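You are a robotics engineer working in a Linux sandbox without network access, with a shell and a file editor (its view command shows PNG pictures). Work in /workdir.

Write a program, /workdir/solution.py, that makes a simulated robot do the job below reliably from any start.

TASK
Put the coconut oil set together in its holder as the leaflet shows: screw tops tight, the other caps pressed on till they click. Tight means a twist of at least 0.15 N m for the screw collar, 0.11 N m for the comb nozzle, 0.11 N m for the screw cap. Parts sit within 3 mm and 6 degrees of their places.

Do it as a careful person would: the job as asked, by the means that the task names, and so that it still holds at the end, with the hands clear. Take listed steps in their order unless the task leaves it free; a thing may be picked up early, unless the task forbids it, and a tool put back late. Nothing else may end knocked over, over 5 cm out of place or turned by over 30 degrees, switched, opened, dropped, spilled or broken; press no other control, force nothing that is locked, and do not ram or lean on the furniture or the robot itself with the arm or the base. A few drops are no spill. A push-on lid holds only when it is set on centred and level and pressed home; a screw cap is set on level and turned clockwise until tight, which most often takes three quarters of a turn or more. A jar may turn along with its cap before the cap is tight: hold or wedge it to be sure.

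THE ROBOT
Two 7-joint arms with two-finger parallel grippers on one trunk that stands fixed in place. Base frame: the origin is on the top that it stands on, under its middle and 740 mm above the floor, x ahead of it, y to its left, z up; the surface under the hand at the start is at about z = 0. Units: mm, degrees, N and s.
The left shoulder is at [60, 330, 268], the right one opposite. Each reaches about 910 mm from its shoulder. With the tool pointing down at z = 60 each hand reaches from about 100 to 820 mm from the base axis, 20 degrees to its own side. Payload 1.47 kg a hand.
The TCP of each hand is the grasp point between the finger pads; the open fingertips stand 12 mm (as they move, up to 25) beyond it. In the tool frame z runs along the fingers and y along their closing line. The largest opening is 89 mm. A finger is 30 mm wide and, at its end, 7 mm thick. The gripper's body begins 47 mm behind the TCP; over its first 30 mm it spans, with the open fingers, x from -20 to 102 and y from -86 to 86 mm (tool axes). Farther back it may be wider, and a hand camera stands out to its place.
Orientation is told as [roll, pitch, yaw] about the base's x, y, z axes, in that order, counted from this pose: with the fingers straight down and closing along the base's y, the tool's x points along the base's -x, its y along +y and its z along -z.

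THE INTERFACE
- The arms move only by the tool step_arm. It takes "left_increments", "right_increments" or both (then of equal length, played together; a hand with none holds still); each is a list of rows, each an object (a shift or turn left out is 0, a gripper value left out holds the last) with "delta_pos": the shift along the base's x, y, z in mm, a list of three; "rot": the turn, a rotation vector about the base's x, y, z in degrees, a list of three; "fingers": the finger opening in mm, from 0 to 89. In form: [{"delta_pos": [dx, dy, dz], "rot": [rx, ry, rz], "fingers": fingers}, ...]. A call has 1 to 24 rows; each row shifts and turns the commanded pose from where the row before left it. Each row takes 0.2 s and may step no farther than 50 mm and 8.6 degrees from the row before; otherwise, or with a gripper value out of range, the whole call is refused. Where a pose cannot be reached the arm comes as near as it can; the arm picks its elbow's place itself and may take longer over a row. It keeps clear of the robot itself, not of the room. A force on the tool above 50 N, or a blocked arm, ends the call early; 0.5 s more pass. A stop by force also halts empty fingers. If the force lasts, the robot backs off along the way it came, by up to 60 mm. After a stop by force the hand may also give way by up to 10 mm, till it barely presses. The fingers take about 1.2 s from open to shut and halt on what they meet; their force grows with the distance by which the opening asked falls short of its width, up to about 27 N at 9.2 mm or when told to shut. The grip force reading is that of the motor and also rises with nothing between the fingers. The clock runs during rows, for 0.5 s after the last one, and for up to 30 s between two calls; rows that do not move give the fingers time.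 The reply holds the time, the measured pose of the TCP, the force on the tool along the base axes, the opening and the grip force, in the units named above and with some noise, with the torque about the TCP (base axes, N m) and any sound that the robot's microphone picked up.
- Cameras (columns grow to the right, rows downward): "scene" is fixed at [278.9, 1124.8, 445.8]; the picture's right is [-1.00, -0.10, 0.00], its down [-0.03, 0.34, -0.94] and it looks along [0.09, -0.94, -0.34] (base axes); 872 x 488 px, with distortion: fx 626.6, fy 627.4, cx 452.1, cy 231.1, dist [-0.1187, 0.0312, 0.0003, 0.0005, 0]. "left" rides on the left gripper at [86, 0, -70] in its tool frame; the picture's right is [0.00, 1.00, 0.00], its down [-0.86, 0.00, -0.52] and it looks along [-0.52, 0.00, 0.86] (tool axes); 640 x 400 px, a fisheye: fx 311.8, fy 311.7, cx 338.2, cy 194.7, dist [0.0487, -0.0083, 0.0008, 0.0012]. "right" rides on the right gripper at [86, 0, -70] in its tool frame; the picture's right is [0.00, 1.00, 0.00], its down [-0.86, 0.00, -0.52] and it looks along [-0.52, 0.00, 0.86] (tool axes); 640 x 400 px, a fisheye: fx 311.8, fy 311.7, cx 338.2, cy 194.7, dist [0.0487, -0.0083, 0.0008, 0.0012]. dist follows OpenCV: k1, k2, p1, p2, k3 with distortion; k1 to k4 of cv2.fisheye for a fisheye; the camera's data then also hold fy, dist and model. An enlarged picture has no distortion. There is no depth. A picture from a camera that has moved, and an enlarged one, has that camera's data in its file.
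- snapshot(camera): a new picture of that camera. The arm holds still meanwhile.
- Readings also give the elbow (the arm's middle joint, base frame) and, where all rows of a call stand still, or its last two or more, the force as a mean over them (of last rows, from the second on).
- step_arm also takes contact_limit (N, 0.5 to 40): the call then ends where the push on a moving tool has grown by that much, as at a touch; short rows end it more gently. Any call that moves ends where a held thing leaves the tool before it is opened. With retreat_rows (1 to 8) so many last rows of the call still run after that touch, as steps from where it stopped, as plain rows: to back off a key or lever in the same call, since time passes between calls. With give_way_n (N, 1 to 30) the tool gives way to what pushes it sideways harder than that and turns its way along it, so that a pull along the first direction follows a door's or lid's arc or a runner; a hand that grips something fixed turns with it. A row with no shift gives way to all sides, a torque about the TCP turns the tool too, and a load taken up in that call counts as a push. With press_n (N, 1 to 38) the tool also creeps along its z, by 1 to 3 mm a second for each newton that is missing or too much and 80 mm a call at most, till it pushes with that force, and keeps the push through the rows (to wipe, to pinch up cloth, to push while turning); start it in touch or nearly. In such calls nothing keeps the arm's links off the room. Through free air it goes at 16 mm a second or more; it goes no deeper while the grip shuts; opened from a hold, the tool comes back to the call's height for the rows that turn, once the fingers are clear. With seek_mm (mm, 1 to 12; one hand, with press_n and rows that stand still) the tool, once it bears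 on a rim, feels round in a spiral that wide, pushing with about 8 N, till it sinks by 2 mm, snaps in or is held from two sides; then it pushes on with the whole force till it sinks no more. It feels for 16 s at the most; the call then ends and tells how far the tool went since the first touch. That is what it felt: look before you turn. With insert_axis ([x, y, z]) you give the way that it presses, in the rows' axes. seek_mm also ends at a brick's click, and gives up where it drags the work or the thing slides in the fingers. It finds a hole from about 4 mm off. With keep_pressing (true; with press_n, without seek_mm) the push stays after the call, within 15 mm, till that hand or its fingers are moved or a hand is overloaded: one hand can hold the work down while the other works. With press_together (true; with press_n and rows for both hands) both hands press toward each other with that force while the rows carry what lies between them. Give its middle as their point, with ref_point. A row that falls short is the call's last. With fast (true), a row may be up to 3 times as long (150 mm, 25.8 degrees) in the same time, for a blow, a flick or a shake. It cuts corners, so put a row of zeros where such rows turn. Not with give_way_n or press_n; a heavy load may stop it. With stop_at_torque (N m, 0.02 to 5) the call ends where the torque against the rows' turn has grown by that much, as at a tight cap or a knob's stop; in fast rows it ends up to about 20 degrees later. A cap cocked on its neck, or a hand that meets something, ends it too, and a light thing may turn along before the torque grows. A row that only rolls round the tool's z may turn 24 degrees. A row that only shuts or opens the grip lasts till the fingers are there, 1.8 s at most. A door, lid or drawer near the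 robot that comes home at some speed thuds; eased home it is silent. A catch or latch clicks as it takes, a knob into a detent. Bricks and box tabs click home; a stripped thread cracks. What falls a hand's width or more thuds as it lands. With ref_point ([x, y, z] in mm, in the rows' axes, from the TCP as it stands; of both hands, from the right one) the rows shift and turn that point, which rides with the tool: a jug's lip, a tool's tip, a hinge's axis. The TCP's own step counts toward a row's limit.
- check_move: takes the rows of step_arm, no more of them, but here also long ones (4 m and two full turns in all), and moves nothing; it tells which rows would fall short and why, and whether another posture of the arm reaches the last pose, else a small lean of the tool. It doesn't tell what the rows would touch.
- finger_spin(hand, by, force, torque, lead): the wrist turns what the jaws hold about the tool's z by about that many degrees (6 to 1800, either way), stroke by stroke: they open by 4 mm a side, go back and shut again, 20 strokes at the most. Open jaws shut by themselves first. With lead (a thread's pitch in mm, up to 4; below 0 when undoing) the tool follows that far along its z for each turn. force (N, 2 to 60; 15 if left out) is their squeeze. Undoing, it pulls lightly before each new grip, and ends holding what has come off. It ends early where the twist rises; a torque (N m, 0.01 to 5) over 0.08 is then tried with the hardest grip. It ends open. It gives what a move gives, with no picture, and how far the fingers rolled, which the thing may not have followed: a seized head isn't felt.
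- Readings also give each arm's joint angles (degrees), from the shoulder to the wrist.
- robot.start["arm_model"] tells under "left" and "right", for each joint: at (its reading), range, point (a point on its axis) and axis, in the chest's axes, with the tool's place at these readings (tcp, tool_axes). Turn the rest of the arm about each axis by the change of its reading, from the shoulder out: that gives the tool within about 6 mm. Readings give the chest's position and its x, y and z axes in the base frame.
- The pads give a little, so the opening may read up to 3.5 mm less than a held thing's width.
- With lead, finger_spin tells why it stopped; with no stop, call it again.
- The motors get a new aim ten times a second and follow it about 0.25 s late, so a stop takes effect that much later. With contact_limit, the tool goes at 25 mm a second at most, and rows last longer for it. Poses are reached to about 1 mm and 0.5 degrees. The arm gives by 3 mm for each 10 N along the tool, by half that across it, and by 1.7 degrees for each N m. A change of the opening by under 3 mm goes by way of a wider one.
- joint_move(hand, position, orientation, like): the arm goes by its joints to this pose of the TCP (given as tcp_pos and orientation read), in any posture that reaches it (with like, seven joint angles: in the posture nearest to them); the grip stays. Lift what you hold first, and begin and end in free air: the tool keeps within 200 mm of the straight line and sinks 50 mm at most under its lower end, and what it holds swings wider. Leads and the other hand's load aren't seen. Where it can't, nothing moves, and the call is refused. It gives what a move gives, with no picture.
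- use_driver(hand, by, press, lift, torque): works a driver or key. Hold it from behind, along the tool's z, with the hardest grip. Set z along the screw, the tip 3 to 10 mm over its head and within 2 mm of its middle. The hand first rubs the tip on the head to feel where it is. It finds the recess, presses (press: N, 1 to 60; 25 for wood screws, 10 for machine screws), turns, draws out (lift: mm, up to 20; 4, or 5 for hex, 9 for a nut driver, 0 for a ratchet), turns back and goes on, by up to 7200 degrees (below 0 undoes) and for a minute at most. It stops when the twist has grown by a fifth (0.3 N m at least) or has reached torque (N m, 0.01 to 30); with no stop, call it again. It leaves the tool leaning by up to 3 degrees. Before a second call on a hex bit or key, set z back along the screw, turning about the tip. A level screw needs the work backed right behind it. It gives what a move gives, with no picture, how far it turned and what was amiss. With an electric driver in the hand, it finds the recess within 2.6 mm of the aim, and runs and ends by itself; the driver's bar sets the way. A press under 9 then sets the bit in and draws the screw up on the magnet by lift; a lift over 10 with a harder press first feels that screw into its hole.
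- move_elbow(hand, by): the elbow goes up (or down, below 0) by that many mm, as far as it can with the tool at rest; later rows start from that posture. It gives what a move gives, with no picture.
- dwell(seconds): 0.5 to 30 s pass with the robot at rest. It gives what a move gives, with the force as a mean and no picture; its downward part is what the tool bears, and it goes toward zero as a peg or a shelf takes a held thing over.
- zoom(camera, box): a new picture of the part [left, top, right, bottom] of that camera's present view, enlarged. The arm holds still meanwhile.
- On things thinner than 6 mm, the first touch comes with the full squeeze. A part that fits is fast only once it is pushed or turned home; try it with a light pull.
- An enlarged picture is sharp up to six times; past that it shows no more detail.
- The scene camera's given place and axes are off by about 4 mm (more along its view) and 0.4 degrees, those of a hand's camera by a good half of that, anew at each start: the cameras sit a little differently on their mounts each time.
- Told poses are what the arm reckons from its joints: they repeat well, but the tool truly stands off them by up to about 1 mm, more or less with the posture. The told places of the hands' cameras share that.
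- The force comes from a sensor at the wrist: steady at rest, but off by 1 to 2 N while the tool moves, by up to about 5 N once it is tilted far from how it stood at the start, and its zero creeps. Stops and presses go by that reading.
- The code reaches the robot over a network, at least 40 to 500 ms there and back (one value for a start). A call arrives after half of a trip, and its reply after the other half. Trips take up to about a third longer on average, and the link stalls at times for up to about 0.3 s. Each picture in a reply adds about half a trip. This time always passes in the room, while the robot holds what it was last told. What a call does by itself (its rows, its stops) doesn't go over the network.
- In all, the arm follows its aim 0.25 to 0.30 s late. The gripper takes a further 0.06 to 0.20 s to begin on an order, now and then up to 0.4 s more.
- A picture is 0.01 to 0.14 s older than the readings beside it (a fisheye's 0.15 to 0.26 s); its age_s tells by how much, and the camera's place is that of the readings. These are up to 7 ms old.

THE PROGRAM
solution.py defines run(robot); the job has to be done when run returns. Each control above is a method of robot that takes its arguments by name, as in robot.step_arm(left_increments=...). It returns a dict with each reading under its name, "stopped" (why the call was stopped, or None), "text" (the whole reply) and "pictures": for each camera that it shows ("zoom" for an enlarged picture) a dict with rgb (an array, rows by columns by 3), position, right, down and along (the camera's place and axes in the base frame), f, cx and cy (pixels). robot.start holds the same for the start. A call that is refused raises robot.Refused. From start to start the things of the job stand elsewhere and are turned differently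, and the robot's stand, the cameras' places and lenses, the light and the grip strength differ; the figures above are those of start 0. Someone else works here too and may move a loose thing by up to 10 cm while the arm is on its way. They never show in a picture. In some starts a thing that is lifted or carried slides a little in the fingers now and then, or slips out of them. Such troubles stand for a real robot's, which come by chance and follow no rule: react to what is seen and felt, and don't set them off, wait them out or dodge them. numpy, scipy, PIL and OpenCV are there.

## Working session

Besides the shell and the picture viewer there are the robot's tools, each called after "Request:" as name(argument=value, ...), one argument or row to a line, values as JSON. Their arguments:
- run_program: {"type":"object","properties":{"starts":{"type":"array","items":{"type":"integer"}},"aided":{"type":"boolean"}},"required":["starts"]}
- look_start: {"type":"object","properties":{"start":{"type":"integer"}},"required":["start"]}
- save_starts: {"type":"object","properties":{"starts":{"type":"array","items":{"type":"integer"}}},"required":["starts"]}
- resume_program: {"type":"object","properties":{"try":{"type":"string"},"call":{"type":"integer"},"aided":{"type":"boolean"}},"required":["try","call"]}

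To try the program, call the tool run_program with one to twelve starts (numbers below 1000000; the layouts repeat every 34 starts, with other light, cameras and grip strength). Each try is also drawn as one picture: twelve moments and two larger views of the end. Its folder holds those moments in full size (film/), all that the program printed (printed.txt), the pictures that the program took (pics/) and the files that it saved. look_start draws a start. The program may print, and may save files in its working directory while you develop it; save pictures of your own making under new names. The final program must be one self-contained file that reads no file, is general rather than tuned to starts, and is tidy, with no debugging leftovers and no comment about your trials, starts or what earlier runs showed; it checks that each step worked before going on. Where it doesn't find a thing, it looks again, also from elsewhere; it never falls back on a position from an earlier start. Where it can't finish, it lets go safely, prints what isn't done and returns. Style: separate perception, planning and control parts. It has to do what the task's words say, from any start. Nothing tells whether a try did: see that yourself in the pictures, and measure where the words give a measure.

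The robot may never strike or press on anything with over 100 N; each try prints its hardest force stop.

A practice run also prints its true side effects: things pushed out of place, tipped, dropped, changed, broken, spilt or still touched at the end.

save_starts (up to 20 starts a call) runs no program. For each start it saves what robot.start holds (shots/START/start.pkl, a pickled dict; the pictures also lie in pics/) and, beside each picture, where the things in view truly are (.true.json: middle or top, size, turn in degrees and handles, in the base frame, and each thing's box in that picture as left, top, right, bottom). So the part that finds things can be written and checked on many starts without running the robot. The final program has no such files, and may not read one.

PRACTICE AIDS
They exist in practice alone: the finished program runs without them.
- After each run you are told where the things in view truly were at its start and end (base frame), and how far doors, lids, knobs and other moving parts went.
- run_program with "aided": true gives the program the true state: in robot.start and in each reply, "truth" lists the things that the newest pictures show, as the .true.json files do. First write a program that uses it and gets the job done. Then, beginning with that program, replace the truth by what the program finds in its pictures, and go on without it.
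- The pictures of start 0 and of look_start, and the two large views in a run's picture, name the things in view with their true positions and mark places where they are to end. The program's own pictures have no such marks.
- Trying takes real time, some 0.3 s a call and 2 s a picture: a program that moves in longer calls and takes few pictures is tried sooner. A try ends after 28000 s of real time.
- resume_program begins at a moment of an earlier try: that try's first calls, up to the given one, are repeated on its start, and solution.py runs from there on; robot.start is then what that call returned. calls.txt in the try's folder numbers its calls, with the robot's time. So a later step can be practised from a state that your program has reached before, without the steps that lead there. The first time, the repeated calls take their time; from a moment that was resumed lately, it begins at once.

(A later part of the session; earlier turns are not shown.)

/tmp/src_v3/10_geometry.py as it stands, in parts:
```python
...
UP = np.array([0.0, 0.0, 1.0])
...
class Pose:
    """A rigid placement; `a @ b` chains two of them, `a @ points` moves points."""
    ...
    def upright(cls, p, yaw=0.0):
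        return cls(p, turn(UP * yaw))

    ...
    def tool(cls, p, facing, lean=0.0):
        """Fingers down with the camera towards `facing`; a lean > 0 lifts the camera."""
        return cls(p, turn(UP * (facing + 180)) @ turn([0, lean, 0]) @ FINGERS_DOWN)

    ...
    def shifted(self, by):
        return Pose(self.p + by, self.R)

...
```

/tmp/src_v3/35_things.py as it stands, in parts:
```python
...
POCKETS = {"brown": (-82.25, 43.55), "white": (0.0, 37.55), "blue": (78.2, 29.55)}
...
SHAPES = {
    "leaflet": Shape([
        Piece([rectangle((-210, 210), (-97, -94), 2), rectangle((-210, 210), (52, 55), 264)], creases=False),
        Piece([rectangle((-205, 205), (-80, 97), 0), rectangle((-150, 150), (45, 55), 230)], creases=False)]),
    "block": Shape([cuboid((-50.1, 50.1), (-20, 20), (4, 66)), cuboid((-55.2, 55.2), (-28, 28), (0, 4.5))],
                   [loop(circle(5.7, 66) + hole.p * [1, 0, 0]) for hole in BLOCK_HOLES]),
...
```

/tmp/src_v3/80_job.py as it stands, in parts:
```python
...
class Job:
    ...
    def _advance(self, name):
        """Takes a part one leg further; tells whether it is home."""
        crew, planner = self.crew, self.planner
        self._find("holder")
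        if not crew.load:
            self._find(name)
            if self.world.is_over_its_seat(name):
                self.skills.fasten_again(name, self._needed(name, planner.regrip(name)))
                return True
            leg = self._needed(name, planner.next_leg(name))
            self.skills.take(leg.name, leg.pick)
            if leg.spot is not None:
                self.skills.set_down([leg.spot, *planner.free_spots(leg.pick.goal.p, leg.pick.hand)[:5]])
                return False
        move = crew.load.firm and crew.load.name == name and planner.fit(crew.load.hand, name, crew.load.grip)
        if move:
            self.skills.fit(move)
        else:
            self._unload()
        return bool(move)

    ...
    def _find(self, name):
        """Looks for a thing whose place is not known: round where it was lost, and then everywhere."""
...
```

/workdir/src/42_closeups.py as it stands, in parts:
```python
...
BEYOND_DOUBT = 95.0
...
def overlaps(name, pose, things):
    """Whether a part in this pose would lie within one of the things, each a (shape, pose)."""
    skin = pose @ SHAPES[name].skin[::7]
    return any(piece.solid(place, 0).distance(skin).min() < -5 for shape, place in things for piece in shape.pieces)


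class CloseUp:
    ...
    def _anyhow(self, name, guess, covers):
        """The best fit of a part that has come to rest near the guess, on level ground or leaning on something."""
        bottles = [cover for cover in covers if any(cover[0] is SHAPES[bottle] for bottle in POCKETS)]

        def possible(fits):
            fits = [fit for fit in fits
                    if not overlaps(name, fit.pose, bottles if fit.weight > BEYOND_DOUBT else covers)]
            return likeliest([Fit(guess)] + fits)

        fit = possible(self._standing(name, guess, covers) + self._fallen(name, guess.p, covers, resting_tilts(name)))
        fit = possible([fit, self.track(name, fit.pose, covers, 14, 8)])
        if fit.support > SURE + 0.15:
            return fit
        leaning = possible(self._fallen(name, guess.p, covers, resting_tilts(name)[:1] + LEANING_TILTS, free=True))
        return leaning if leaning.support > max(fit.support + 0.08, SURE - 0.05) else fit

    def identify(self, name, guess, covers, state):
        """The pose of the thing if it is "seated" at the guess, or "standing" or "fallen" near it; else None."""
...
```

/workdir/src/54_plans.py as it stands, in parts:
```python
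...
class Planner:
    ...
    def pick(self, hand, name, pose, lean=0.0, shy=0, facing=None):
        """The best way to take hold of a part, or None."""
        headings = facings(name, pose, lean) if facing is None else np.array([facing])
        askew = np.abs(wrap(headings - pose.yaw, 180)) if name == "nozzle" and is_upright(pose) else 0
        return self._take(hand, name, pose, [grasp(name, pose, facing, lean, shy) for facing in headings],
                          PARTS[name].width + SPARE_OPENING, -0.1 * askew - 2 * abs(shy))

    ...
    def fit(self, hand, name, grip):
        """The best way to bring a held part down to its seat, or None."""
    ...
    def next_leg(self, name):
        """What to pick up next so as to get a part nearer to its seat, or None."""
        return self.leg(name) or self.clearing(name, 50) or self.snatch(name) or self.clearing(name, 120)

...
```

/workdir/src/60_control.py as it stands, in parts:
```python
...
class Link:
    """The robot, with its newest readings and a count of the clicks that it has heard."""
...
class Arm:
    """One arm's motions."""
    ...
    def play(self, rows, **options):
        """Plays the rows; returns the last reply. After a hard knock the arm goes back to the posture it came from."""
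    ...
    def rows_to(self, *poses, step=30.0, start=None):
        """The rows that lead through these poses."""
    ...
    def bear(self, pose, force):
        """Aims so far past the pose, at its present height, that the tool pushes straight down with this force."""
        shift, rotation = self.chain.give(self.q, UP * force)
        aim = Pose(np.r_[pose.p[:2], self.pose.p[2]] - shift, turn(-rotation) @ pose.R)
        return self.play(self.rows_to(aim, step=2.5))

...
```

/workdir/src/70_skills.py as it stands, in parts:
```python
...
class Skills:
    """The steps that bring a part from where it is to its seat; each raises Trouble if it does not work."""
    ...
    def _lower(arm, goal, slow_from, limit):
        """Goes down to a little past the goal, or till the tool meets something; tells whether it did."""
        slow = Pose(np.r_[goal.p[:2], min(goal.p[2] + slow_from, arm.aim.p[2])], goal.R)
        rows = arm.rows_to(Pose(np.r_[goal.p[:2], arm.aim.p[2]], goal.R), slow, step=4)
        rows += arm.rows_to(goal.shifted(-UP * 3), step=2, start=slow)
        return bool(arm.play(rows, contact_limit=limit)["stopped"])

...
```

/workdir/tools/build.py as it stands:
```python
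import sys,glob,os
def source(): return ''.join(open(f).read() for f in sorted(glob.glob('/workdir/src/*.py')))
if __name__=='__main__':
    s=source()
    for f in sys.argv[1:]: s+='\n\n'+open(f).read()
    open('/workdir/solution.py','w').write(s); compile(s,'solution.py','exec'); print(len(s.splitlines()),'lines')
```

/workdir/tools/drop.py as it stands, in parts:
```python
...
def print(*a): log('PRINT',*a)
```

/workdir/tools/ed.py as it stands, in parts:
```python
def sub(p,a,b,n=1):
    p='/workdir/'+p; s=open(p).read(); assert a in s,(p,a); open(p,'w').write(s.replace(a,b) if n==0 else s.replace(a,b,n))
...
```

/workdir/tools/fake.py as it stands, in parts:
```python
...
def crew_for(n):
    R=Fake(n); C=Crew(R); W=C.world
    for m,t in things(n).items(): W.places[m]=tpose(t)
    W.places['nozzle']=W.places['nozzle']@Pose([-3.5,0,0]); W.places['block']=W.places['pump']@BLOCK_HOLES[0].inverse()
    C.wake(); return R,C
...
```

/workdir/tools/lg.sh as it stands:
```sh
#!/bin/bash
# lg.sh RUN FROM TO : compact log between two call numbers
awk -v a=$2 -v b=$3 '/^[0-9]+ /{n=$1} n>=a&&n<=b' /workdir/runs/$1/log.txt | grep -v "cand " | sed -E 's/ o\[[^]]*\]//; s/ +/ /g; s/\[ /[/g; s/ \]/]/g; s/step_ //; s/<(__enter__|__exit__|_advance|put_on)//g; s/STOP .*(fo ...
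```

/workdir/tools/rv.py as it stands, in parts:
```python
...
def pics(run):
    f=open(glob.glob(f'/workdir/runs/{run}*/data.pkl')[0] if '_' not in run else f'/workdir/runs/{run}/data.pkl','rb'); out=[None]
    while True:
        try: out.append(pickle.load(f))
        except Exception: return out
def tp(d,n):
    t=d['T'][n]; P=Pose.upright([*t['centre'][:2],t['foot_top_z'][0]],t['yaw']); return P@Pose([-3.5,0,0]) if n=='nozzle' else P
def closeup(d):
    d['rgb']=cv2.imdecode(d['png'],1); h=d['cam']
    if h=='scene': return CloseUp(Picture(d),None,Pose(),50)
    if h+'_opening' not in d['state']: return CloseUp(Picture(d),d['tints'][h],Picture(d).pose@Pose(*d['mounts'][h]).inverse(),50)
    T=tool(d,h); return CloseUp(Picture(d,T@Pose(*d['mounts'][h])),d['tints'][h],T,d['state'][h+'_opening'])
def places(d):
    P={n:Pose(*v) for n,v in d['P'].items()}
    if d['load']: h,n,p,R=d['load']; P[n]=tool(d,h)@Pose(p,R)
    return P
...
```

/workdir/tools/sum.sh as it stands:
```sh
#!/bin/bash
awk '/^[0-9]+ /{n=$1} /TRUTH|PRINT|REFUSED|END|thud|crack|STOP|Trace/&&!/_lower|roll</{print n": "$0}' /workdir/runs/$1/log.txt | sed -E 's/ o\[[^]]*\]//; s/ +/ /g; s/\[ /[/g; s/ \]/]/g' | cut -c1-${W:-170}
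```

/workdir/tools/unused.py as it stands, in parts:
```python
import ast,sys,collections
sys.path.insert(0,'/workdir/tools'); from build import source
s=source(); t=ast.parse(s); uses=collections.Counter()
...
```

View /workdir/view/a.png

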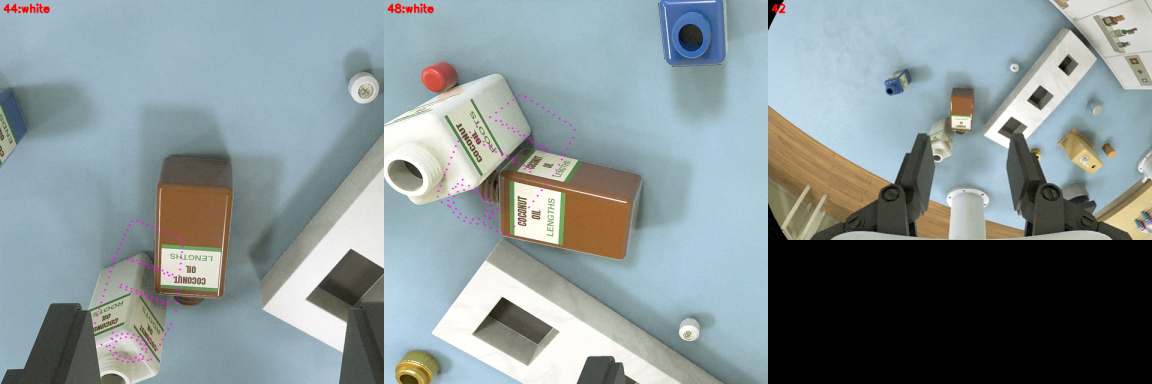

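```bash
cd /workdir; python3 - <<'E'
import sys; sys.path.insert(0,'/workdir/tools')
from ed import *
sub('src/42_closeups.py','''        bottles = [cover for cover in covers if any(cover[0] is SHAPES[bottle] for bottle in POCKETS)]

        def possible(fits):
            fits = [fit for fit in fits
                    if not overlaps(name, fit.pose, bottles if fit.weight > BEYOND_DOUBT else covers)]
''','''        heavier = [] if name in POCKETS else [SHAPES[bottle] for bottle in POCKETS]
        unmoved = [cover for cover in covers if cover[0] in heavier]

        def possible(fits):
            fits = [fit for fit in fits
                    if not overlaps(name, fit.pose, unmoved if fit.weight > BEYOND_DOUBT else covers)]
''')
sub('src/80_job.py','''            self._find(name)
            if self.world.is_over''','''            for thing in (name, *self.world.lost):
                self._find(thing)
            if self.world.is_over''')
E
python3 tools/build.py; grep -n "class Shape" -A12 src/34_shapes.py | head -30; cat > /tmp/t1.py <<'E'
import sys; sys.path.insert(0,'/workdir/tools')
from rv import *
D=pics('041_start76')
for k in (44,48):
    d=D[k]; v=closeup(d); P=places(d); cov=[(SHAPES[n],p) for n,p in P.items()]
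    p=v.identify('brown',Pose.upright([385,290,0],0),cov,'fallen'); print(k,p and (p@SHAPES['brown'].middle,p.tilt), d['T']['brown']['centre'])
    if p:
        from fake import crew_for
        R,C=crew_for(76%34); C.world.places=dict(P); C.world.places['brown']=p; L=C.planner.next_leg('brown'); print(L and (L.name,L.score,L.pick.goal.lean,L.spot))
E
python3 /tmp/t1.py; cat tools/both.sh
```

```text
2802 lines
72:class Shape:
73-    """Convex pieces, and lines that lie on their faces: (corners, the face's normal) each."""
74-
75-    def __init__(self, pieces, lines=()):
76-        self.pieces, self.lines = pieces, lines
77-        marks = [np.stack(np.broadcast_arrays(corners[:-1], corners[1:], normal, normal), 1)
78-                 for corners, normal in lines]
79-        self.edges = np.concatenate([piece.edges for piece in pieces] + marks)
80-        self.sharp = np.concatenate([piece.sharp for piece in pieces] + [np.ones(len(m), bool) for m in marks])
81-        self.corners = np.vstack([piece.rings.reshape(-1, 3) for piece in pieces])
82-        self.middle = (self.corners.max(0) + self.corners.min(0)) / 2
83-        self.height = self.corners[:, 2].max()
84-
44 (array([365.34, 286.27,  21.  ]), 89.99999999999999) [364.0, 285.0, 21.0]
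('white', np.float64(13.296728347792696), 0.0, array([426.15, 552.98,   0.  ]))
48 None [364.0, 285.0, 21.0]
#!/bin/bash
# runs a tool on all layouts in two processes
export OMP_NUM_THREADS=1 OPENBLAS_NUM_THREADS=1
cd /workdir
python3 "$@" 0 1 2 3 5 6 7 8 9 10 11 12 13 14 15 16 > /tmp/f1.txt 2>&1 &
python3 "$@" 17 18 19 20 21 22 23 24 25 26 27 28 29 30 31 32 33 > /tmp/f2.txt 2>&1
wait; cat /tmp/f1.txt /tmp/f2.txt
```

```bash
cd /workdir; time tools/both.sh tools/fake.py | cut -c1-220; python3 tools/unused.py; awk 'length>120' src/*.py
```

```text
0 moves 30 8s
1 moves 48 13s
2 moves 33 12s
3 moves 37 13s
5 moves 40 15s
6 moves 43 13s
7 moves 46 15s
8 moves 31 11s
9 moves 33 11s
10 roller-pick-l:7/1s moves 44 12s
11 moves 43 10s
12 moves 30 9s
13 moves 52 13s
14 moves 25 6s
15 cap-put-l:10/5s moves 83 31s
16 moves 46 12s
17 moves 48 14s
18 moves 34 12s
19 moves 40 14s
20 moves 33 10s
21 moves 36 14s
22 moves 67 21s
23 moves 44 12s
24 moves 30 10s
25 button-put-l:5/3s moves 63 20s
26 moves 39 9s
27 button-pick-l:7/2s hood-pick-l:7/2s moves 77 26s
28 blue-put-l:3/6s moves 34 17s
29 moves 39 11s
30 moves 50 12s
31 moves 27 10s
32 moves 41 9s
33 moves 53 14s
default only box_round most
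default only candidates most
default only _least enough
default only _detours count
default only search rounds
lines 2802 >120: 0 >130 0 max 120
real	3m54.789s
user	7m15.042s
sys	0m0.703s
```

```bash
cd /workdir; cat > tools/exp.py <<'E'
np.set_printoptions(precision=1,suppress=True,linewidth=200)
def run(robot):
    L=Link(robot); arm=Arm(L,'right')
    def show(t,r=None):
        r=r or L.state
        g=lambda k:np.array(r['right_'+k]); print(t,round(r['time'],1),g('tcp_pos'),g('orientation'),g('joint angles'),g('ft_force'),(r.get('stopped') or '')[:70])
    hover=Pose.tool((343.04,-136.82,64.65),180,-42); arm.aim=hover
    for dz in (35,32,35.5):
        goal=hover.shifted(-UP*dz)
        try: Skills._lower(arm,goal,12,4); show('low'); arm.bear(arm.pose,0); show('bear')
        except Trouble as t: print(t); show('after')
        arm.play(arm.rows_to(hover)); show('up')
E
python3 tools/build.py tools/exp.py
```

```text
2816 lines
```

Request:
resume_program(
  try="041_start69",
  call=442,
)

```text
start 69: the program ran to its end; ended at 874 s after 9 calls; force stops 1, the hardest at 50 N; side effects: oil tip is still touched; picture: runs/046_start69/film.png
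truly, at the start (base frame, mm): marble bottle holder middle [332.0, 265.0, 16.0], turned -132.0 degrees; brown square bottle middle [239.0, 327.0, 44.0], turned -131.0 degrees; white square bottle middle [438.0, 474.0, 49.0], turned -132.0 degrees; blue square bottle middle [435.0, 210.0, 36.0], turned 42.0 degrees; pump middle [231.0, 40.0, 50.0], turned -135.0 degrees; screw collar middle [339.0, -52.0, 10.0], turned -80.0 degrees; pump button middle [363.0, 52.0, 8.0], turned 126.0 degrees; pump hood middle [53.0, 138.0, 17.0], turned -73.0 degrees; comb nozzle middle [572.0, 382.0, 36.0], turned 86.0 degrees; tip cap middle [375.0, 153.0, 8.0], turned 160.0 degrees; roller ball insert middle [175.0, 181.0, 10.0], turned 73.0 degrees; screw cap middle [328.0, 112.0, 15.0], turned -77.0 degrees; leaflet middle [645.0, 92.0, 133.0], turned -135.0 degrees
truly, at the end (base frame, mm): marble bottle holder middle [330.0, 266.0, 16.0], turned -133.0 degrees; brown square bottle middle [385.0, 327.0, 52.0], turned -134.0 degrees; white square bottle middle [330.0, 267.0, 57.0], turned -134.0 degrees; blue square bottle middle [276.0, 209.0, 44.0], turned 45.0 degrees; pump middle [385.0, 327.0, 79.0], turned 31.0 degrees; screw collar middle [385.0, 327.0, 95.0], turned 106.0 degrees; pump button middle [363.0, 52.0, 8.0], turned 126.0 degrees; pump hood middle [53.0, 138.0, 17.0], turned -73.0 degrees; comb nozzle middle [327.0, 270.0, 131.0], turned 126.0 degrees; tip cap middle [364.0, -137.0, 50.0], turned -65.0 degrees; screw cap middle [276.0, 209.0, 83.0], turned 99.0 degrees; leaflet middle [645.0, 92.0, 133.0], turned -135.0 degrees
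the right hand struck something
after 860.7 [ 342.4 -136.3   64.8] [  0.3 -42.3  -0.4] [ -21.8  -19.7   65.   162.  -109.4   12.4  -26.2] [ 0.6 -1.1 -2.5] 
up 861.7 [ 342.5 -136.3   64.7] [  0.3 -42.4  -0.4] [ -21.8  -19.7   65.1  162.  -109.5   12.5  -26.1] [ 0.5 -0.9 -2.6] 
low 865.3 [ 343.  -136.8   29.4] [ -0.3 -42.1   0. ] [ -26.7    1.1   70.6  161.8 -115.6   32.3  -25.5] [ 0.4 -1.1 -2.6] 
bear 866.2 [ 343.1 -136.9   29.5] [ -0.4 -42.1   0. ] [ -26.7    1.    70.6  161.8 -115.6   32.3  -25.5] [ 0.4 -1.  -2.7] 
up 867.5 [ 342.7 -136.9   64.5] [ -0.3 -42.1   0. ] [ -23.6  -21.1   66.7  161.8 -108.8   10.9  -26.7] [ 0.5 -0.9 -2.1] 
low 871.4 [ 343.3 -136.7   29.4] [ -0.3 -42.2   0. ] [ -30.     1.4   73.8  161.7 -115.6   32.6  -25.7] [ 0.8 -1.6 -2. ] stopped in row 15 (right hand): the force on the tool changed by as mu
bear 872.4 [ 343.  -136.5   29.4] [ -0.3 -42.1   0. ] [ -30.     1.3   73.8  161.7 -115.5   32.4  -25.7] [ 0.5 -1.6 -2.2] 
up 873.6 [ 342.9 -137.    64.2] [  0.5 -41.9  -0.1] [ -24.2  -20.7   66.7  161.4 -112.2   10.4  -23.8] [ 1.  -1.4 -2.8]
```

```bash
cd /workdir; rm -rf /tmp/src_v4; cp -r src /tmp/src_v4; python3 tools/build.py tools/dbg.py tools/drop.py; df -h /workdir | tail -1; du -sh runs
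```

```text
2916 lines
/dev/vda        252G   14G   69G  17% /
12G	runs
```

Request:
run_program(
  starts=[103,109,111,113,114,116,120,122],
  aided=true,
)

```text
start 103: the program ran to its end; ended at 2890 s after 1310 calls; force stops 0; side effects: none; picture: runs/047_start103/film.png
truly, at the start (base frame, mm): marble bottle holder middle [332.0, 265.0, 16.0], turned -132.0 degrees; brown square bottle middle [239.0, 327.0, 44.0], turned -131.0 degrees; white square bottle middle [438.0, 474.0, 49.0], turned -132.0 degrees; blue square bottle middle [435.0, 210.0, 36.0], turned 42.0 degrees; pump middle [231.0, 40.0, 50.0], turned -135.0 degrees; screw collar middle [339.0, -52.0, 10.0], turned -80.0 degrees; pump button middle [363.0, 52.0, 8.0], turned 126.0 degrees; pump hood middle [53.0, 138.0, 17.0], turned -73.0 degrees; comb nozzle middle [572.0, 382.0, 36.0], turned 86.0 degrees; tip cap middle [375.0, 153.0, 8.0], turned 160.0 degrees; roller ball insert middle [175.0, 181.0, 10.0], turned 73.0 degrees; screw cap middle [328.0, 112.0, 15.0], turned -77.0 degrees; leaflet middle [645.0, 92.0, 133.0], turned -135.0 degrees
truly, at the end (base frame, mm): marble bottle holder middle [332.0, 265.0, 16.0], turned -132.0 degrees; brown square bottle middle [387.0, 326.0, 52.0], turned 48.0 degrees; white square bottle middle [332.0, 265.0, 57.0], turned -132.0 degrees; blue square bottle middle [280.0, 207.0, 44.0], turned -132.0 degrees; screw collar middle [405.0, -100.0, 10.0], turned -84.0 degrees; pump button middle [444.0, -47.0, 8.0], turned 119.0 degrees; pump hood middle [53.0, 138.0, 17.0], turned -73.0 degrees; comb nozzle middle [334.0, 262.0, 131.0], turned -57.0 degrees; tip cap middle [332.0, 265.0, 165.0], turned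 -93.0 degrees; roller ball insert middle [172.0, 37.0, 7.0], turned 155.0 degrees; screw cap middle [328.0, 112.0, 15.0], turned -77.0 degrees; leaflet middle [645.0, 92.0, 133.0], turned -135.0 degrees
MISSING {'roller', 'cap', 'pump', 'collar', 'button', 'hood'}

start 109: the program ran to its end; ended at 1264 s after 660 calls; force stops 0; side effects: none; picture: runs/047_start109/film.png
truly, at the start (base frame, mm): marble bottle holder middle [314.0, 295.0, 16.0], turned 133.0 degrees; brown square bottle middle [450.0, 139.0, 44.0], turned -173.0 degrees; white square bottle middle [722.0, 401.0, 49.0], turned 115.0 degrees; blue square bottle middle [326.0, 451.0, 36.0], turned -60.0 degrees; pump middle [231.0, 40.0, 50.0], turned -135.0 degrees; screw collar middle [-20.0, 96.0, 10.0], turned -171.0 degrees; pump button middle [370.0, 102.0, 8.0], turned 137.0 degrees; pump hood middle [302.0, 150.0, 17.0], turned 164.0 degrees; comb nozzle middle [540.0, 254.0, 36.0], turned 129.0 degrees; tip cap middle [496.0, 197.0, 8.0], turned -85.0 degrees; roller ball insert middle [239.0, 167.0, 10.0], turned 137.0 degrees; screw cap middle [183.0, 201.0, 15.0], turned 37.0 degrees; leaflet middle [621.0, 81.0, 133.0], turned -137.0 degrees
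truly, at the end (base frame, mm): marble bottle holder middle [314.0, 295.0, 16.0], turned 133.0 degrees; brown square bottle middle [370.0, 235.0, 52.0], turned -137.0 degrees; white square bottle middle [314.0, 295.0, 57.0], turned 43.0 degrees; blue square bottle middle [260.0, 351.0, 44.0], turned -138.0 degrees; screw collar middle [370.0, 235.0, 95.0], turned -16.0 degrees; pump button middle [370.0, 235.0, 122.0], turned 150.0 degrees; pump hood middle [370.0, 235.0, 117.0], turned 150.0 degrees; comb nozzle middle [310.0, 293.0, 131.0], turned -151.0 degrees; tip cap middle [593.0, 188.0, 6.0], turned -176.0 degrees; screw cap middle [260.0, 351.0, 83.0], turned 171.0 degrees; leaflet middle [625.0, 75.0, 133.0], turned -138.0 degrees
MISSING {'tip'}

start 111: the program ran to its end; ended at 1277 s after 674 calls; force stops 0; side effects: none; picture: runs/047_start111/film.png
truly, at the start (base frame, mm): marble bottle holder middle [336.0, 317.0, 16.0], turned 131.0 degrees; brown square bottle middle [593.0, 534.0, 44.0], turned -171.0 degrees; white square bottle middle [638.0, 351.0, 49.0], turned -66.0 degrees; blue square bottle middle [295.0, 201.0, 36.0], turned 112.0 degrees; pump middle [231.0, 40.0, 50.0], turned -135.0 degrees; screw collar middle [111.0, 48.0, 10.0], turned -100.0 degrees; pump button middle [280.0, 130.0, 8.0], turned 58.0 degrees; pump hood middle [95.0, -95.0, 17.0], turned 164.0 degrees; comb nozzle middle [249.0, 286.0, 36.0], turned -53.0 degrees; tip cap middle [439.0, 163.0, 8.0], turned -165.0 degrees; roller ball insert middle [354.0, 16.0, 10.0], turned -114.0 degrees; screw cap middle [294.0, -40.0, 15.0], turned 2.0 degrees; leaflet middle [642.0, 61.0, 133.0], turned -133.0 degrees
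truly, at the end (base frame, mm): marble bottle holder middle [336.0, 317.0, 16.0], turned 131.0 degrees; brown square bottle middle [389.0, 256.0, 52.0], turned 130.0 degrees; white square bottle middle [335.0, 317.0, 57.0], turned -140.0 degrees; blue square bottle middle [285.0, 376.0, 44.0], turned 129.0 degrees; pump middle [389.0, 256.0, 79.0], turned -127.0 degrees; screw collar middle [389.0, 256.0, 95.0], turned 56.0 degrees; pump button middle [389.0, 256.0, 122.0], turned 68.0 degrees; pump hood middle [389.0, 256.0, 117.0], turned -168.0 degrees; comb nozzle middle [338.0, 319.0, 131.0], turned 29.0 degrees; tip cap middle [335.0, 317.0, 165.0], turned -155.0 degrees; screw cap middle [285.0, 376.0, 83.0], turned -96.0 degrees; leaflet middle [642.0, 61.0, 133.0], turned -133.0 degrees
MISSING set()

start 113: the program ran to its end; ended at 1051 s after 616 calls; force stops 0; side effects: oil comb bottle was dropped, not set down; oil roll bottle was dropped, not set down; oil pump bottle was dropped, not set down; picture: runs/047_start113/film.png
truly, at the start (base frame, mm): marble bottle holder middle [361.0, 361.0, 16.0], turned -54.0 degrees; brown square bottle middle [302.0, 234.0, 44.0], turned -80.0 degrees; white square bottle middle [523.0, 372.0, 49.0], turned 84.0 degrees; blue square bottle middle [477.0, 425.0, 36.0], turned -96.0 degrees; pump middle [231.0, 40.0, 50.0], turned -135.0 degrees; screw collar middle [436.0, 126.0, 10.0], turned -37.0 degrees; pump button middle [278.0, -10.0, 8.0], turned 84.0 degrees; pump hood middle [138.0, 207.0, 17.0], turned -15.0 degrees; comb nozzle middle [297.0, 126.0, 36.0], turned -83.0 degrees; tip cap middle [683.0, 367.0, 8.0], turned 175.0 degrees; roller ball insert middle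 [195.0, 243.0, 10.0], turned 93.0 degrees; screw cap middle [86.0, 87.0, 15.0], turned -145.0 degrees; leaflet middle [539.0, -20.0, 133.0], turned -140.0 degrees
truly, at the end (base frame, mm): marble bottle holder middle [361.0, 361.0, 16.0], turned -54.0 degrees; brown square bottle middle [312.0, 427.0, 52.0], turned -54.0 degrees; white square bottle middle [361.0, 361.0, 57.0], turned 126.0 degrees; blue square bottle middle [408.0, 298.0, 44.0], turned -145.0 degrees; screw collar middle [312.0, 427.0, 95.0], turned 128.0 degrees; pump hood middle [312.0, 427.0, 117.0], turned 165.0 degrees; comb nozzle middle [358.0, 362.0, 131.0], turned 156.0 degrees; tip cap middle [361.0, 361.0, 165.0], turned 168.0 degrees; screw cap middle [408.0, 298.0, 83.0], turned 18.0 degrees
MISSING set()

start 114: the program ran to its end; ended at 2864 s after 1199 calls; force stops 0; side effects: none; picture: runs/047_start114/film.png
truly, at the start (base frame, mm): marble bottle holder middle [286.0, -300.0, 16.0], turned 123.0 degrees; brown square bottle middle [349.0, -186.0, 44.0], turned -48.0 degrees; white square bottle middle [132.0, -152.0, 49.0], turned -7.0 degrees; blue square bottle middle [407.0, -46.0, 36.0], turned -138.0 degrees; pump middle [526.0, -335.0, 50.0], turned -45.0 degrees; screw collar middle [466.0, -406.0, 10.0], turned 38.0 degrees; pump button middle [572.0, -213.0, 8.0], turned 56.0 degrees; pump hood middle [394.0, -262.0, 17.0], turned 41.0 degrees; comb nozzle middle [249.0, -69.0, 36.0], turned -126.0 degrees; tip cap middle [164.0, 82.0, 8.0], turned 88.0 degrees; roller ball insert middle [673.0, -495.0, 10.0], turned -128.0 degrees; screw cap middle [679.0, -372.0, 15.0], turned 169.0 degrees; leaflet middle [597.0, -24.0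, 133.0], turned -43.0 degrees
truly, at the end (base frame, mm): marble bottle holder middle [286.0, -300.0, 16.0], turned 123.0 degrees; brown square bottle middle [331.0, -368.0, 52.0], turned -57.0 degrees; white square bottle middle [286.0, -300.0, 57.0], turned -57.0 degrees; blue square bottle middle [243.0, -234.0, 44.0], turned -148.0 degrees; pump middle [331.0, -368.0, 79.0], turned 116.0 degrees; screw collar middle [331.0, -368.0, 95.0], turned 139.0 degrees; pump button middle [572.0, -213.0, 8.0], turned 56.0 degrees; pump hood middle [394.0, -262.0, 17.0], turned 41.0 degrees; comb nozzle middle [289.0, -302.0, 131.0], turned -30.0 degrees; screw cap middle [243.0, -234.0, 83.0], turned 99.0 degrees
MISSING {'button', 'tip', 'hood'}

start 116: the program ran to its end; ended at 1137 s after 568 calls; force stops 0; side effects: none; picture: runs/047_start116/film.png
truly, at the start (base frame, mm): marble bottle holder middle [321.0, -446.0, 16.0], turned 108.0 degrees; brown square bottle middle [492.0, -255.0, 44.0], turned 90.0 degrees; white square bottle middle [302.0, -43.0, 49.0], turned 60.0 degrees; blue square bottle middle [281.0, 35.0, 36.0], turned -1.0 degrees; pump middle [526.0, -335.0, 50.0], turned -45.0 degrees; screw collar middle [453.0, -143.0, 10.0], turned -32.0 degrees; pump button middle [290.0, -202.0, 8.0], turned -38.0 degrees; pump hood middle [496.0, -607.0, 17.0], turned 150.0 degrees; comb nozzle middle [217.0, -16.0, 36.0], turned 131.0 degrees; tip cap middle [342.0, -131.0, 8.0], turned -40.0 degrees; roller ball insert middle [281.0, -108.0, 10.0], turned -87.0 degrees; screw cap middle [489.0, -428.0, 15.0], turned -112.0 degrees; leaflet middle [626.0, -98.0, 133.0], turned -47.0 degrees
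truly, at the end (base frame, mm): marble bottle holder middle [321.0, -446.0, 16.0], turned 108.0 degrees; brown square bottle middle [347.0, -524.0, 52.0], turned -72.0 degrees; white square bottle middle [322.0, -446.0, 57.0], turned -72.0 degrees; blue square bottle middle [298.0, -372.0, 44.0], turned -164.0 degrees; screw collar middle [347.0, -524.0, 95.0], turned 45.0 degrees; pump button middle [346.0, -525.0, 122.0], turned -85.0 degrees; pump hood middle [347.0, -524.0, 117.0], turned 152.0 degrees; comb nozzle middle [320.0, -443.0, 131.0], turned 109.0 degrees; tip cap middle [322.0, -446.0, 165.0], turned -97.0 degrees; screw cap middle [298.0, -372.0, 83.0], turned -1.0 degrees
MISSING set()

start 120: the program ran to its end; ended at 961 s after 527 calls; force stops 0; side effects: none; picture: runs/047_start120/film.png
truly, at the start (base frame, mm): marble bottle holder middle [290.0, -334.0, 16.0], turned 52.0 degrees; brown square bottle middle [142.0, -1.0, 44.0], turned -168.0 degrees; white square bottle middle [54.0, 146.0, 49.0], turned -178.0 degrees; blue square bottle middle [327.0, -140.0, 36.0], turned -142.0 degrees; pump middle [526.0, -335.0, 50.0], turned -45.0 degrees; screw collar middle [445.0, -341.0, 10.0], turned -172.0 degrees; pump button middle [433.0, -233.0, 8.0], turned 103.0 degrees; pump hood middle [530.0, -212.0, 17.0], turned 106.0 degrees; comb nozzle middle [172.0, -186.0, 36.0], turned -152.0 degrees; tip cap middle [379.0, -199.0, 8.0], turned 83.0 degrees; roller ball insert middle [388.0, -504.0, 10.0], turned -99.0 degrees; screw cap middle [319.0, -474.0, 15.0], turned -60.0 degrees; leaflet middle [572.0, -13.0, 133.0], turned -50.0 degrees
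truly, at the end (base frame, mm): marble bottle holder middle [290.0, -334.0, 16.0], turned 52.0 degrees; brown square bottle middle [239.0, -398.0, 52.0], turned 141.0 degrees; white square bottle middle [290.0, -334.0, 57.0], turned 141.0 degrees; blue square bottle middle [339.0, -273.0, 44.0], turned -130.0 degrees; pump middle [239.0, -398.0, 79.0], turned -58.0 degrees; screw collar middle [239.0, -398.0, 95.0], turned -33.0 degrees; pump button middle [239.0, -398.0, 122.0], turned 120.0 degrees; pump hood middle [239.0, -398.0, 117.0], turned -147.0 degrees; comb nozzle middle [289.0, -338.0, 131.0], turned -111.0 degrees; tip cap middle [290.0, -334.0, 165.0], turned -100.0 degrees; screw cap middle [339.0, -273.0, 83.0], turned 124.0 degrees
MISSING set()

start 122: the program ran to its end; ended at 545 s after 350 calls; force stops 0; side effects: none; picture: runs/047_start122/film.png
truly, at the start (base frame, mm): marble bottle holder middle [278.0, -142.0, 16.0], turned -116.0 degrees; brown square bottle middle [104.0, 71.0, 44.0], turned 129.0 degrees; white square bottle middle [191.0, -32.0, 49.0], turned -140.0 degrees; blue square bottle middle [214.0, 115.0, 36.0], turned -37.0 degrees; pump middle [526.0, -335.0, 50.0], turned -45.0 degrees; screw collar middle [409.0, -262.0, 10.0], turned 170.0 degrees; pump button middle [561.0, -508.0, 8.0], turned -79.0 degrees; pump hood middle [498.0, -404.0, 17.0], turned 69.0 degrees; comb nozzle middle [403.0, -328.0, 36.0], turned 129.0 degrees; tip cap middle [100.0, -28.0, 8.0], turned 77.0 degrees; roller ball insert middle [452.0, -307.0, 10.0], turned 86.0 degrees; screw cap middle [339.0, -456.0, 15.0], turned 178.0 degrees; leaflet middle [550.0, -20.0, 133.0], turned -54.0 degrees
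truly, at the end (base frame, mm): marble bottle holder middle [278.0, -142.0, 16.0], turned -116.0 degrees; brown square bottle middle [314.0, -68.0, 52.0], turned 154.0 degrees; white square bottle middle [278.0, -142.0, 57.0], turned -117.0 degrees; blue square bottle middle [243.0, -212.0, 44.0], turned -118.0 degrees; pump middle [314.0, -68.0, 79.0], turned 179.0 degrees; screw collar middle [314.0, -68.0, 95.0], turned -42.0 degrees; pump button middle [314.0, -68.0, 122.0], turned -16.0 degrees; pump hood middle [314.0, -68.0, 117.0], turned 74.0 degrees; comb nozzle middle [282.0, -142.0, 131.0], turned 0.0 degrees; tip cap middle [278.0, -142.0, 165.0], turned 101.0 degrees; roller ball insert middle [243.0, -212.0, 84.0], turned 104.0 degrees; screw cap middle [243.0, -212.0, 83.0], turned 25.0 degrees; leaflet middle [550.0, -20.0, 133.0], turned -54.0 degrees
MISSING set()
```

```bash
cd /workdir; for s in 103 109 114; do echo == $s; W=130 tools/sum.sh 047_start$s | grep -v "REFUSED\|thud" | uniq -f1 -c | head -48; done
```

```text
== 103
      1 37: TRUTH moved collar [339. -52. 10.] -> [405. -100. 10.] [0.0, 21.0] -84.0
      1 39: PRINT DROP brown [316.8 -27.7 273.3]
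      1 39: PRINT brown bottle: dropped
      1 66: 66 123s step_ l _hovering<__exit__<take p[264.2 -90.1 156.5] F[-0.2 -0.6 -0.4] Mz 0.01 w 0.0 STOP stopped in row 7 (left hand)
      1 68: PRINT brown bottle: it slipped out of the fingers
      1 148: TRUTH moved button [363. 52. 8.] -> [444. -47. 8.] [0.0, 16.0] 119.0
      1 148: TRUTH moved tip [375. 153. 8.] -> [479. 201. 6.] [-3.0, 15.0] 143.0
      1 150: PRINT DROP blue [350.3 209.5 184.9]
      1 150: PRINT blue bottle: dropped
      1 217: PRINT DROP pump [223.6 37.8 209.5]
      1 217: PRINT pump: dropped
      1 257: PRINT the left arm finds no way
      1 510: PRINT DEADEND the pump is not to be found
      1 588: PRINT the left arm finds no way
      1 616: TRUTH moved roller [175. 181. 10.] -> [213. 137. 10.] [0.0, 19.0] 70.0
      1 619: PRINT roller ball insert: it is not where it was
      1 634: PRINT DROP roller [227.1 130.7 154.3]
      1 634: PRINT roller ball insert: dropped
      2 666: PRINT roller ball insert: it is not where it was
      1 789: PRINT the left arm finds no way
      1 823: PRINT roller ball insert: it is not where it was
      1 863: PRINT the left arm finds no way
      3 872: PRINT roller ball insert: it is not where it was
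      1 947: PRINT the left arm finds no way
      4 981: PRINT roller ball insert: it is not where it was
      1 1113: PRINT DEADEND the roller ball insert does not get home
      1 1161: TRUTH moved tip [479. 201. 6.] -> [485. 196. 6.] [-2.0, 15.0] 131.0
      1 1163: PRINT DROP nozzle [415. 288.8 192.5]
      1 1163: PRINT comb nozzle: dropped
      1 1186: TRUTH moved nozzle [460. 519. 16.] -> [458. 516. 8.] [-14.0, 31.0] 62.0
      1 1194: PRINT comb nozzle: it is not where it was
      1 1262: PRINT tip cap: it is not where it was
      1 1282: TRUTH moved tip [265. -181. 12.] -> [266. -181. 8.] [0.0, 16.0] -127.0
      1 1308: END calls 1308 pics 736 cpu 1246 real 3400 MB 285
== 109
      1 54: TRUTH moved nozzle [540. 254. 36.] -> [630. 231. 12.] [-16.0, 40.0] -41.0
      1 54: TRUTH moved tip [496. 197. 8.] -> [564. 178. 8.] [0.0, 16.0] 163.0
      1 56: PRINT DROP brown [445.9 130.1 193.4]
      1 56: PRINT brown bottle: dropped
      1 175: PRINT DROP pump [260.3 65.4 210.6]
      1 175: PRINT pump: dropped
      1 221: PRINT pump: it has slid in the fingers
      1 242: PRINT DROP roller [244.1 169.7 155.6]
      1 242: PRINT roller ball insert: dropped
      1 278: TRUTH moved roller [391. -164. 15.] -> [390. -163. 10.] [0.0, 19.0] 137.0
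      1 416: PRINT comb nozzle: it is not where it was
      1 425: TRUTH moved nozzle [631. 231. 12.] -> [631. 228. 16.] [-8.0, 40.0] -53.0
      1 432: TRUTH moved nozzle [469. 483. 13.] -> [479. 483. 9.] [-14.0, 31.0] -1.0
      1 461: PRINT comb nozzle: its comb is in the way of the fingers
      1 513: PRINT tip cap: it is not where it was
      1 530: PRINT DROP tip [526.1 171.2 171.6]
      1 530: PRINT tip cap: dropped
      2 550: PRINT tip cap: the fingers did not get it
      1 573: TRUTH moved tip [594. 197. 6.] -> [594. 192. 6.] [-2.0, 15.0] 176.0
      1 576: PRINT tip cap: the fingers did not get it
      4 580: PRINT tip cap: no arm can get at it
      1 604: PRINT tip cap: the fingers did not get it
      2 608: PRINT tip cap: no arm can get at it
      1 612: PRINT DEADEND the tip cap does not get home
      1 659: END calls 659 pics 155 cpu 134 real 1178 MB 274
== 114
      1 101: PRINT DROP pump [532.5 -352.9 209.5]
      1 101: PRINT pump: dropped
      1 135: PRINT DROP roller [387.1 -264.3 233.7]
      1 135: PRINT roller ball insert: dropped
      1 142: TRUTH moved roller [317. -230. 9.] -> [312. -235. 9.] [-5.0, 23.0] -84.0
      1 145: PRINT roller ball insert: it stands otherwise than it seemed from afar
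      1 145: TRUTH moved roller [310. -237. 9.] -> [306. -241. 8.] [-6.0, 22.0] -85.0
      1 150: PRINT roller ball insert: it stands otherwise than it seemed from afar
      1 161: TRUTH moved roller [429. -547. 27.] -> [461. -565. 7.] [-3.0, 18.0] -58.0
      1 171: PRINT roller ball insert: it is not where it was
      1 226: 226 464s step_ r _hovering<__exit__<take p[678.7 -371. 155.9] F[-0.3 0.4 0.3] Mz 0.00 w 0.0 STOP stopped in row 6 (right hand
      1 228: PRINT screw cap: it slipped out of the fingers
      1 242: PRINT DROP cap [543.5 -300. 239.2]
      1 242: PRINT screw cap: dropped
      1 364: PRINT DROP nozzle [255.1 -56.4 150.4]
      1 364: PRINT comb nozzle: dropped
      1 422: PRINT DROP tip [154. 62.8 150.]
      1 422: PRINT tip cap: dropped
      1 508: PRINT the left arm finds no way
      3 693: PRINT DEADEND the tip cap is not to be found
      1 1199: END calls 1199 pics 706 cpu 1277 real 3394 MB 280
```

```bash
cd /workdir; W=170 tools/lg.sh 047_start109 530 606 | grep -v "joint \|snaps\|_fallen<\|_standing<" | head -70
```

```text
530 1050s l fingers<_hovering p[526.1 171.2 171.6] F[-0. -0.1 -1.] Mz 0.03 w 0.0
PRINT DROP tip [526.1 171.2 171.6]
PRINT tip cap: dropped
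531 1052s l fingers<check_load p[526.1 171.2 171.5] F[-0. -0.1 -1.] Mz 0.04 w 49.9
535 0s zoom r look<_close_up<_examine pic102
 bears tip identify<_examine<search False sup 0.78/111 col 0.00 tilt 75 at[368.8 107.6 6.2] true[-227.2 -95.4 7.2]
536 0s zoom r look<_close_up<_examine pic103
 bears tip identify<_examine<search False sup 0.96/132 col 0.00 tilt 28 at[365.3 105.1 3.1] true[-230.7 -97.9 4.1]
542 0s zoom l look<_close_up<_examine pic105
 bears tip identify<_examine<search True sup 0.85/227 col 1.00 tilt 90 at[596.6 210.9 6.4] true[0.6 7.9 7.4]
543 1071s l fingers<take p[558.2 97.9 249.9] F[-0.1 -0. -0.9] Mz 0.02 w 88.7
545 1078s l line<_hovering p[579. 220.8 48.5] F[0. 0. -0.8] Mz 0.02 w 88.7
546 0s zoom l look<_look_at<_aim_at pic106
 fit tip track<_aim_at<_grip sup 0.79/240 d[-0.7 -0.4 0.] r[0. -0. -1.3] true[-5.8 5.7 7.4]
547 1081s l line<_grip<take p[585.2 213.9 30.1] F[-0.2 0. -0.9] Mz 0.04 w 88.7
548 1083s l fingers<_grip<take p[586.3 214.9 35.1] F[-0.9 0.5 2.2] Mz 0.01 w 0.0
549 1086s l fingers<_grip<take p[586.2 215. 35.1] F[-0. -0. -0.7] Mz 0.03 w 88.7
550 1088s l _hovering<take p[578.1 221.1 152.7] F[0. -0.1 -0.6] Mz 0.04 w 88.7
PRINT tip cap: the fingers did not get it
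554 0s zoom l look<_close_up<_examine pic110
 bears tip identify<_examine<search True sup 0.89/256 col 1.00 tilt 90 at[594.5 208.6 6.4] true[0.5 8.6 9.4]
555 1094s l fingers<take p[578.2 220.8 152.3] F[0.1 -0. -0.7] Mz 0.02 w 88.7
558 1105s l line<_hovering p[579.2 225.5 48.4] F[-0.1 -0.1 -0.9] Mz 0.04 w 88.7
559 0s zoom l look<_look_at<_aim_at pic111
 fit tip track<_aim_at<_grip sup 0.61/287 d[-3.2 0.2 0.] r[-0. 0. -2.8] true[3.7 -4.9 9.4]
560 1107s l line<_grip<take p[586.5 215.3 30.] F[-0.1 0.1 -1.] Mz 0.03 w 88.7
561 1110s l fingers<_grip<take p[587.1 215.8 33.4] F[-1. 0.4 2.2] Mz 0.03 w 0.0
562 1112s l fingers<_grip<take p[586.7 215.8 33.3] F[-0.1 -0.1 -0.8] Mz 0.04 w 88.3
563 1114s l _hovering<take p[581. 223.7 153.] F[0.2 -0.1 -0.8] Mz 0.02 w 88.3
PRINT tip cap: the fingers did not get it
567 0s zoom l look<_close_up<_examine pic115
 bears tip identify<_examine<search True sup 0.85/300 col 0.86 tilt 90 at[593.9 190.2 6.4] true[-0.1 -6.8 9.4]
568 1120s l fingers<take p[581.1 223.6 152.5] F[0. -0.1 -0.9] Mz 0.03 w 88.3
571 1131s l line<_hovering p[577.9 216.9 47.6] F[0. -0.2 -1.2] Mz 0.04 w 88.3
572 0s zoom l look<_look_at<_aim_at pic116
 fit tip track<_aim_at<_grip sup 0.83/222 d[0.9 -1.6 0.] r[-0. 0. -0.7] true[-5.2 5. 9.4]
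573 1134s l line<_grip<take p[584.4 207.8 30.1] F[0. -0.1 -0.7] Mz 0.04 w 88.3
 TRUTH moved tip [594. 197. 6.] -> [594. 192. 6.] [-2.0, 15.0] 176.0
574 1136s l fingers<_grip<take p[585. 208.3 34.7] F[-1.1 0.3 2.2] Mz 0.02 w 0.0
575 1138s l fingers<_grip<take p[584.5 208.2 34.6] F[-0.1 -0.1 -0.8] Mz 0.04 w 88.7
576 1140s l _hovering<take p[577.5 215.6 152.7] F[0. -0.2 -1.] Mz 0.04 w 88.7
PRINT tip cap: the fingers did not get it
580 0s zoom l look<_close_up<_examine pic120
 bears tip identify<_examine<search True sup 0.89/198 col 1.00 tilt 90 at[593.4 185.2 6.4] true[0.4 -6.8 9.4]
PRINT tip cap: no arm can get at it
584 0s zoom l look<_close_up<_examine pic124
 bears tip identify<_examine<search True sup 0.89/198 col 1.00 tilt 90 at[593.3 185.2 6.4] true[0.3 -6.8 9.4]
PRINT tip cap: no arm can get at it
588 0s zoom l look<_close_up<_examine pic128
 bears tip identify<_examine<search True sup 0.89/198 col 1.00 tilt 90 at[593.3 185.2 6.4] true[0.3 -6.8 9.4]
PRINT tip cap: no arm can get at it
592 0s zoom l look<_close_up<_examine pic132
 bears tip identify<_examine<search True sup 0.89/198 col 1.00 tilt 90 at[593.3 185.2 6.4] true[0.3 -6.8 9.4]
PRINT tip cap: no arm can get at it
596 0s zoom l look<_close_up<_examine pic136
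 bears tip identify<_examine<search True sup 0.89/198 col 1.00 tilt 90 at[593.3 185.2 6.4] true[0.3 -6.8 9.4]
597 1165s l fingers<take p[577.6 215.5 152.4] F[-0. -0.4 -1.1] Mz 0.05 w 88.7
599 1171s l line<_hovering p[574.8 209.3 48.3] F[-0.1 -0.3 -1.] Mz 0.05 w 88.7
600 0s zoom l look<_look_at<_aim_at pic137
 fit tip track<_aim_at<_grip sup 0.85/167 d[0.3 -0.8 0.] r[0. -0. -0.9] true[5.2 -5.6 9.4]
601 1174s l line<_grip<take p[582.6 202. 30.2] F[0. -0.3 -1.1] Mz 0.05 w 88.7
602 1176s l fingers<_grip<take p[583. 202.5 35.1] F[-1.1 0.5 2.8] Mz 0.06 w 0.0
603 1178s l fingers<_grip<take p[582.7 202.4 34.9] F[-0.2 -0.2 -0.9] Mz 0.05 w 88.7
604 1180s l _hovering<take p[574.4 208.8 152.2] F[0. -0.2 -1.2] Mz 0.04 w 88.7
PRINT tip cap: the fingers did not get it
```

```bash
cd /workdir; python3 - <<'E'
import sys; sys.path.insert(0,'/workdir/tools')
from rv import *
for run,names in (('047_start103',('pump','roller')),('047_start114',('tip','button'))):
    D=pics(run)
    for n in names:
        last=None
        for k,d in enumerate(D[1:],1):
            t=d['T'].get(n); c=t and (t['centre'],t['foot_top_z'])
            if c!=last and (last is None or np.abs(np.subtract(c[0],last[0])).max()>3): print(run,n,k,d['n'],c); last=c
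    del D
E
grep -n "DROP\|thud\|HEARD" runs/047_start114/log.txt | cut -c1-150 | tail -8;  grep -n "DROP\|thud" runs/047_start103/log.txt | cut -c1-150 | sed -n 5,12p
```

```text
047_start103 pump 1 3 ([231.0, 40.0, 50.0], [8.0, 91.0])
047_start103 pump 56 219 ([-10.0, -32.0, 7.0], [-9.0, 23.0])
047_start103 roller 1 3 ([175.0, 181.0, 10.0], [0.0, 19.0])
047_start103 roller 353 618 ([213.0, 137.0, 10.0], [0.0, 19.0])
047_start103 roller 359 636 ([172.0, 37.0, 7.0], [-3.0, 17.0])
047_start114 tip 1 3 ([164.0, 82.0, 8.0], [0.0, 16.0])
047_start114 tip 92 424 ([-16.0, 1.0, 8.0], [0.0, 16.0])
047_start114 button 1 3 ([572.0, -213.0, 8.0], [0.0, 16.0])
204:134 261s step_ r _hovering<__enter__<fit p[ 387.2 -264.5  233.7] o[  -0.4   -0.1 -162. ] F[-0.3  0.1  0.3] Mz -0.01 w 24.4 HEARD thud
206:PRINT DROP roller [ 387.1 -264.3  233.7]
323:212 435s step_ l _lower<_peck_in<_insert p[ 243.4 -234.9  106.6] o[  0.   -0.1 108.9] F[-0.5  0.3  0.2] Mz 0.00 w 14.8 miss[-0.   0.3  0.3] HEARD 
365:241 495s step_ r _hovering<__enter__<fit p[ 543.4 -299.9  239.2] o[   3.    -3.4 -123.7] F[-0.5  0.   0.3] Mz 0.00 w 31.7 HEARD thud
367:PRINT DROP cap [ 543.5 -300.   239.2]
505:363 763s step_ r _hovering<__enter__<fit p[255.1 -56.2 150.5] o[   0.1    0.  -128.2] F[-0.4 -0.1  0.5] Mz 0.00 w 35.9 HEARD thud
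507:PRINT DROP nozzle [255.1 -56.4 150.4]
576:PRINT DROP tip [154.   62.8 150. ]
314:216 440s step_ l _hovering<__enter__<fit p[223.6  37.7 209.5] o[ -0.2  -0.1 120.1] F[-0.4 -0.1  0. ] Mz -0.03 w 21.2 HEARD thud
316:PRINT DROP pump [223.6  37.8 209.5]
2295:633 1313s step_ l _hovering<__enter__<fit p[227.2 130.6 154.5] o[-0.1  0.1 60. ] F[-0.2  0.  -0.2] Mz -0.05 w 23.7 HEARD thud
2297:PRINT DROP roller [227.1 130.7 154.3]
4610:1162 2567s step_ l _hovering<__enter__<fit p[414.9 288.7 192.5] o[ -0.2  -0.1 -68.8] F[-0.4  0.9 -0.4] Mz -0.08 w 36.0 HEARD thud
4612:PRINT DROP nozzle [415.  288.8 192.5]
```

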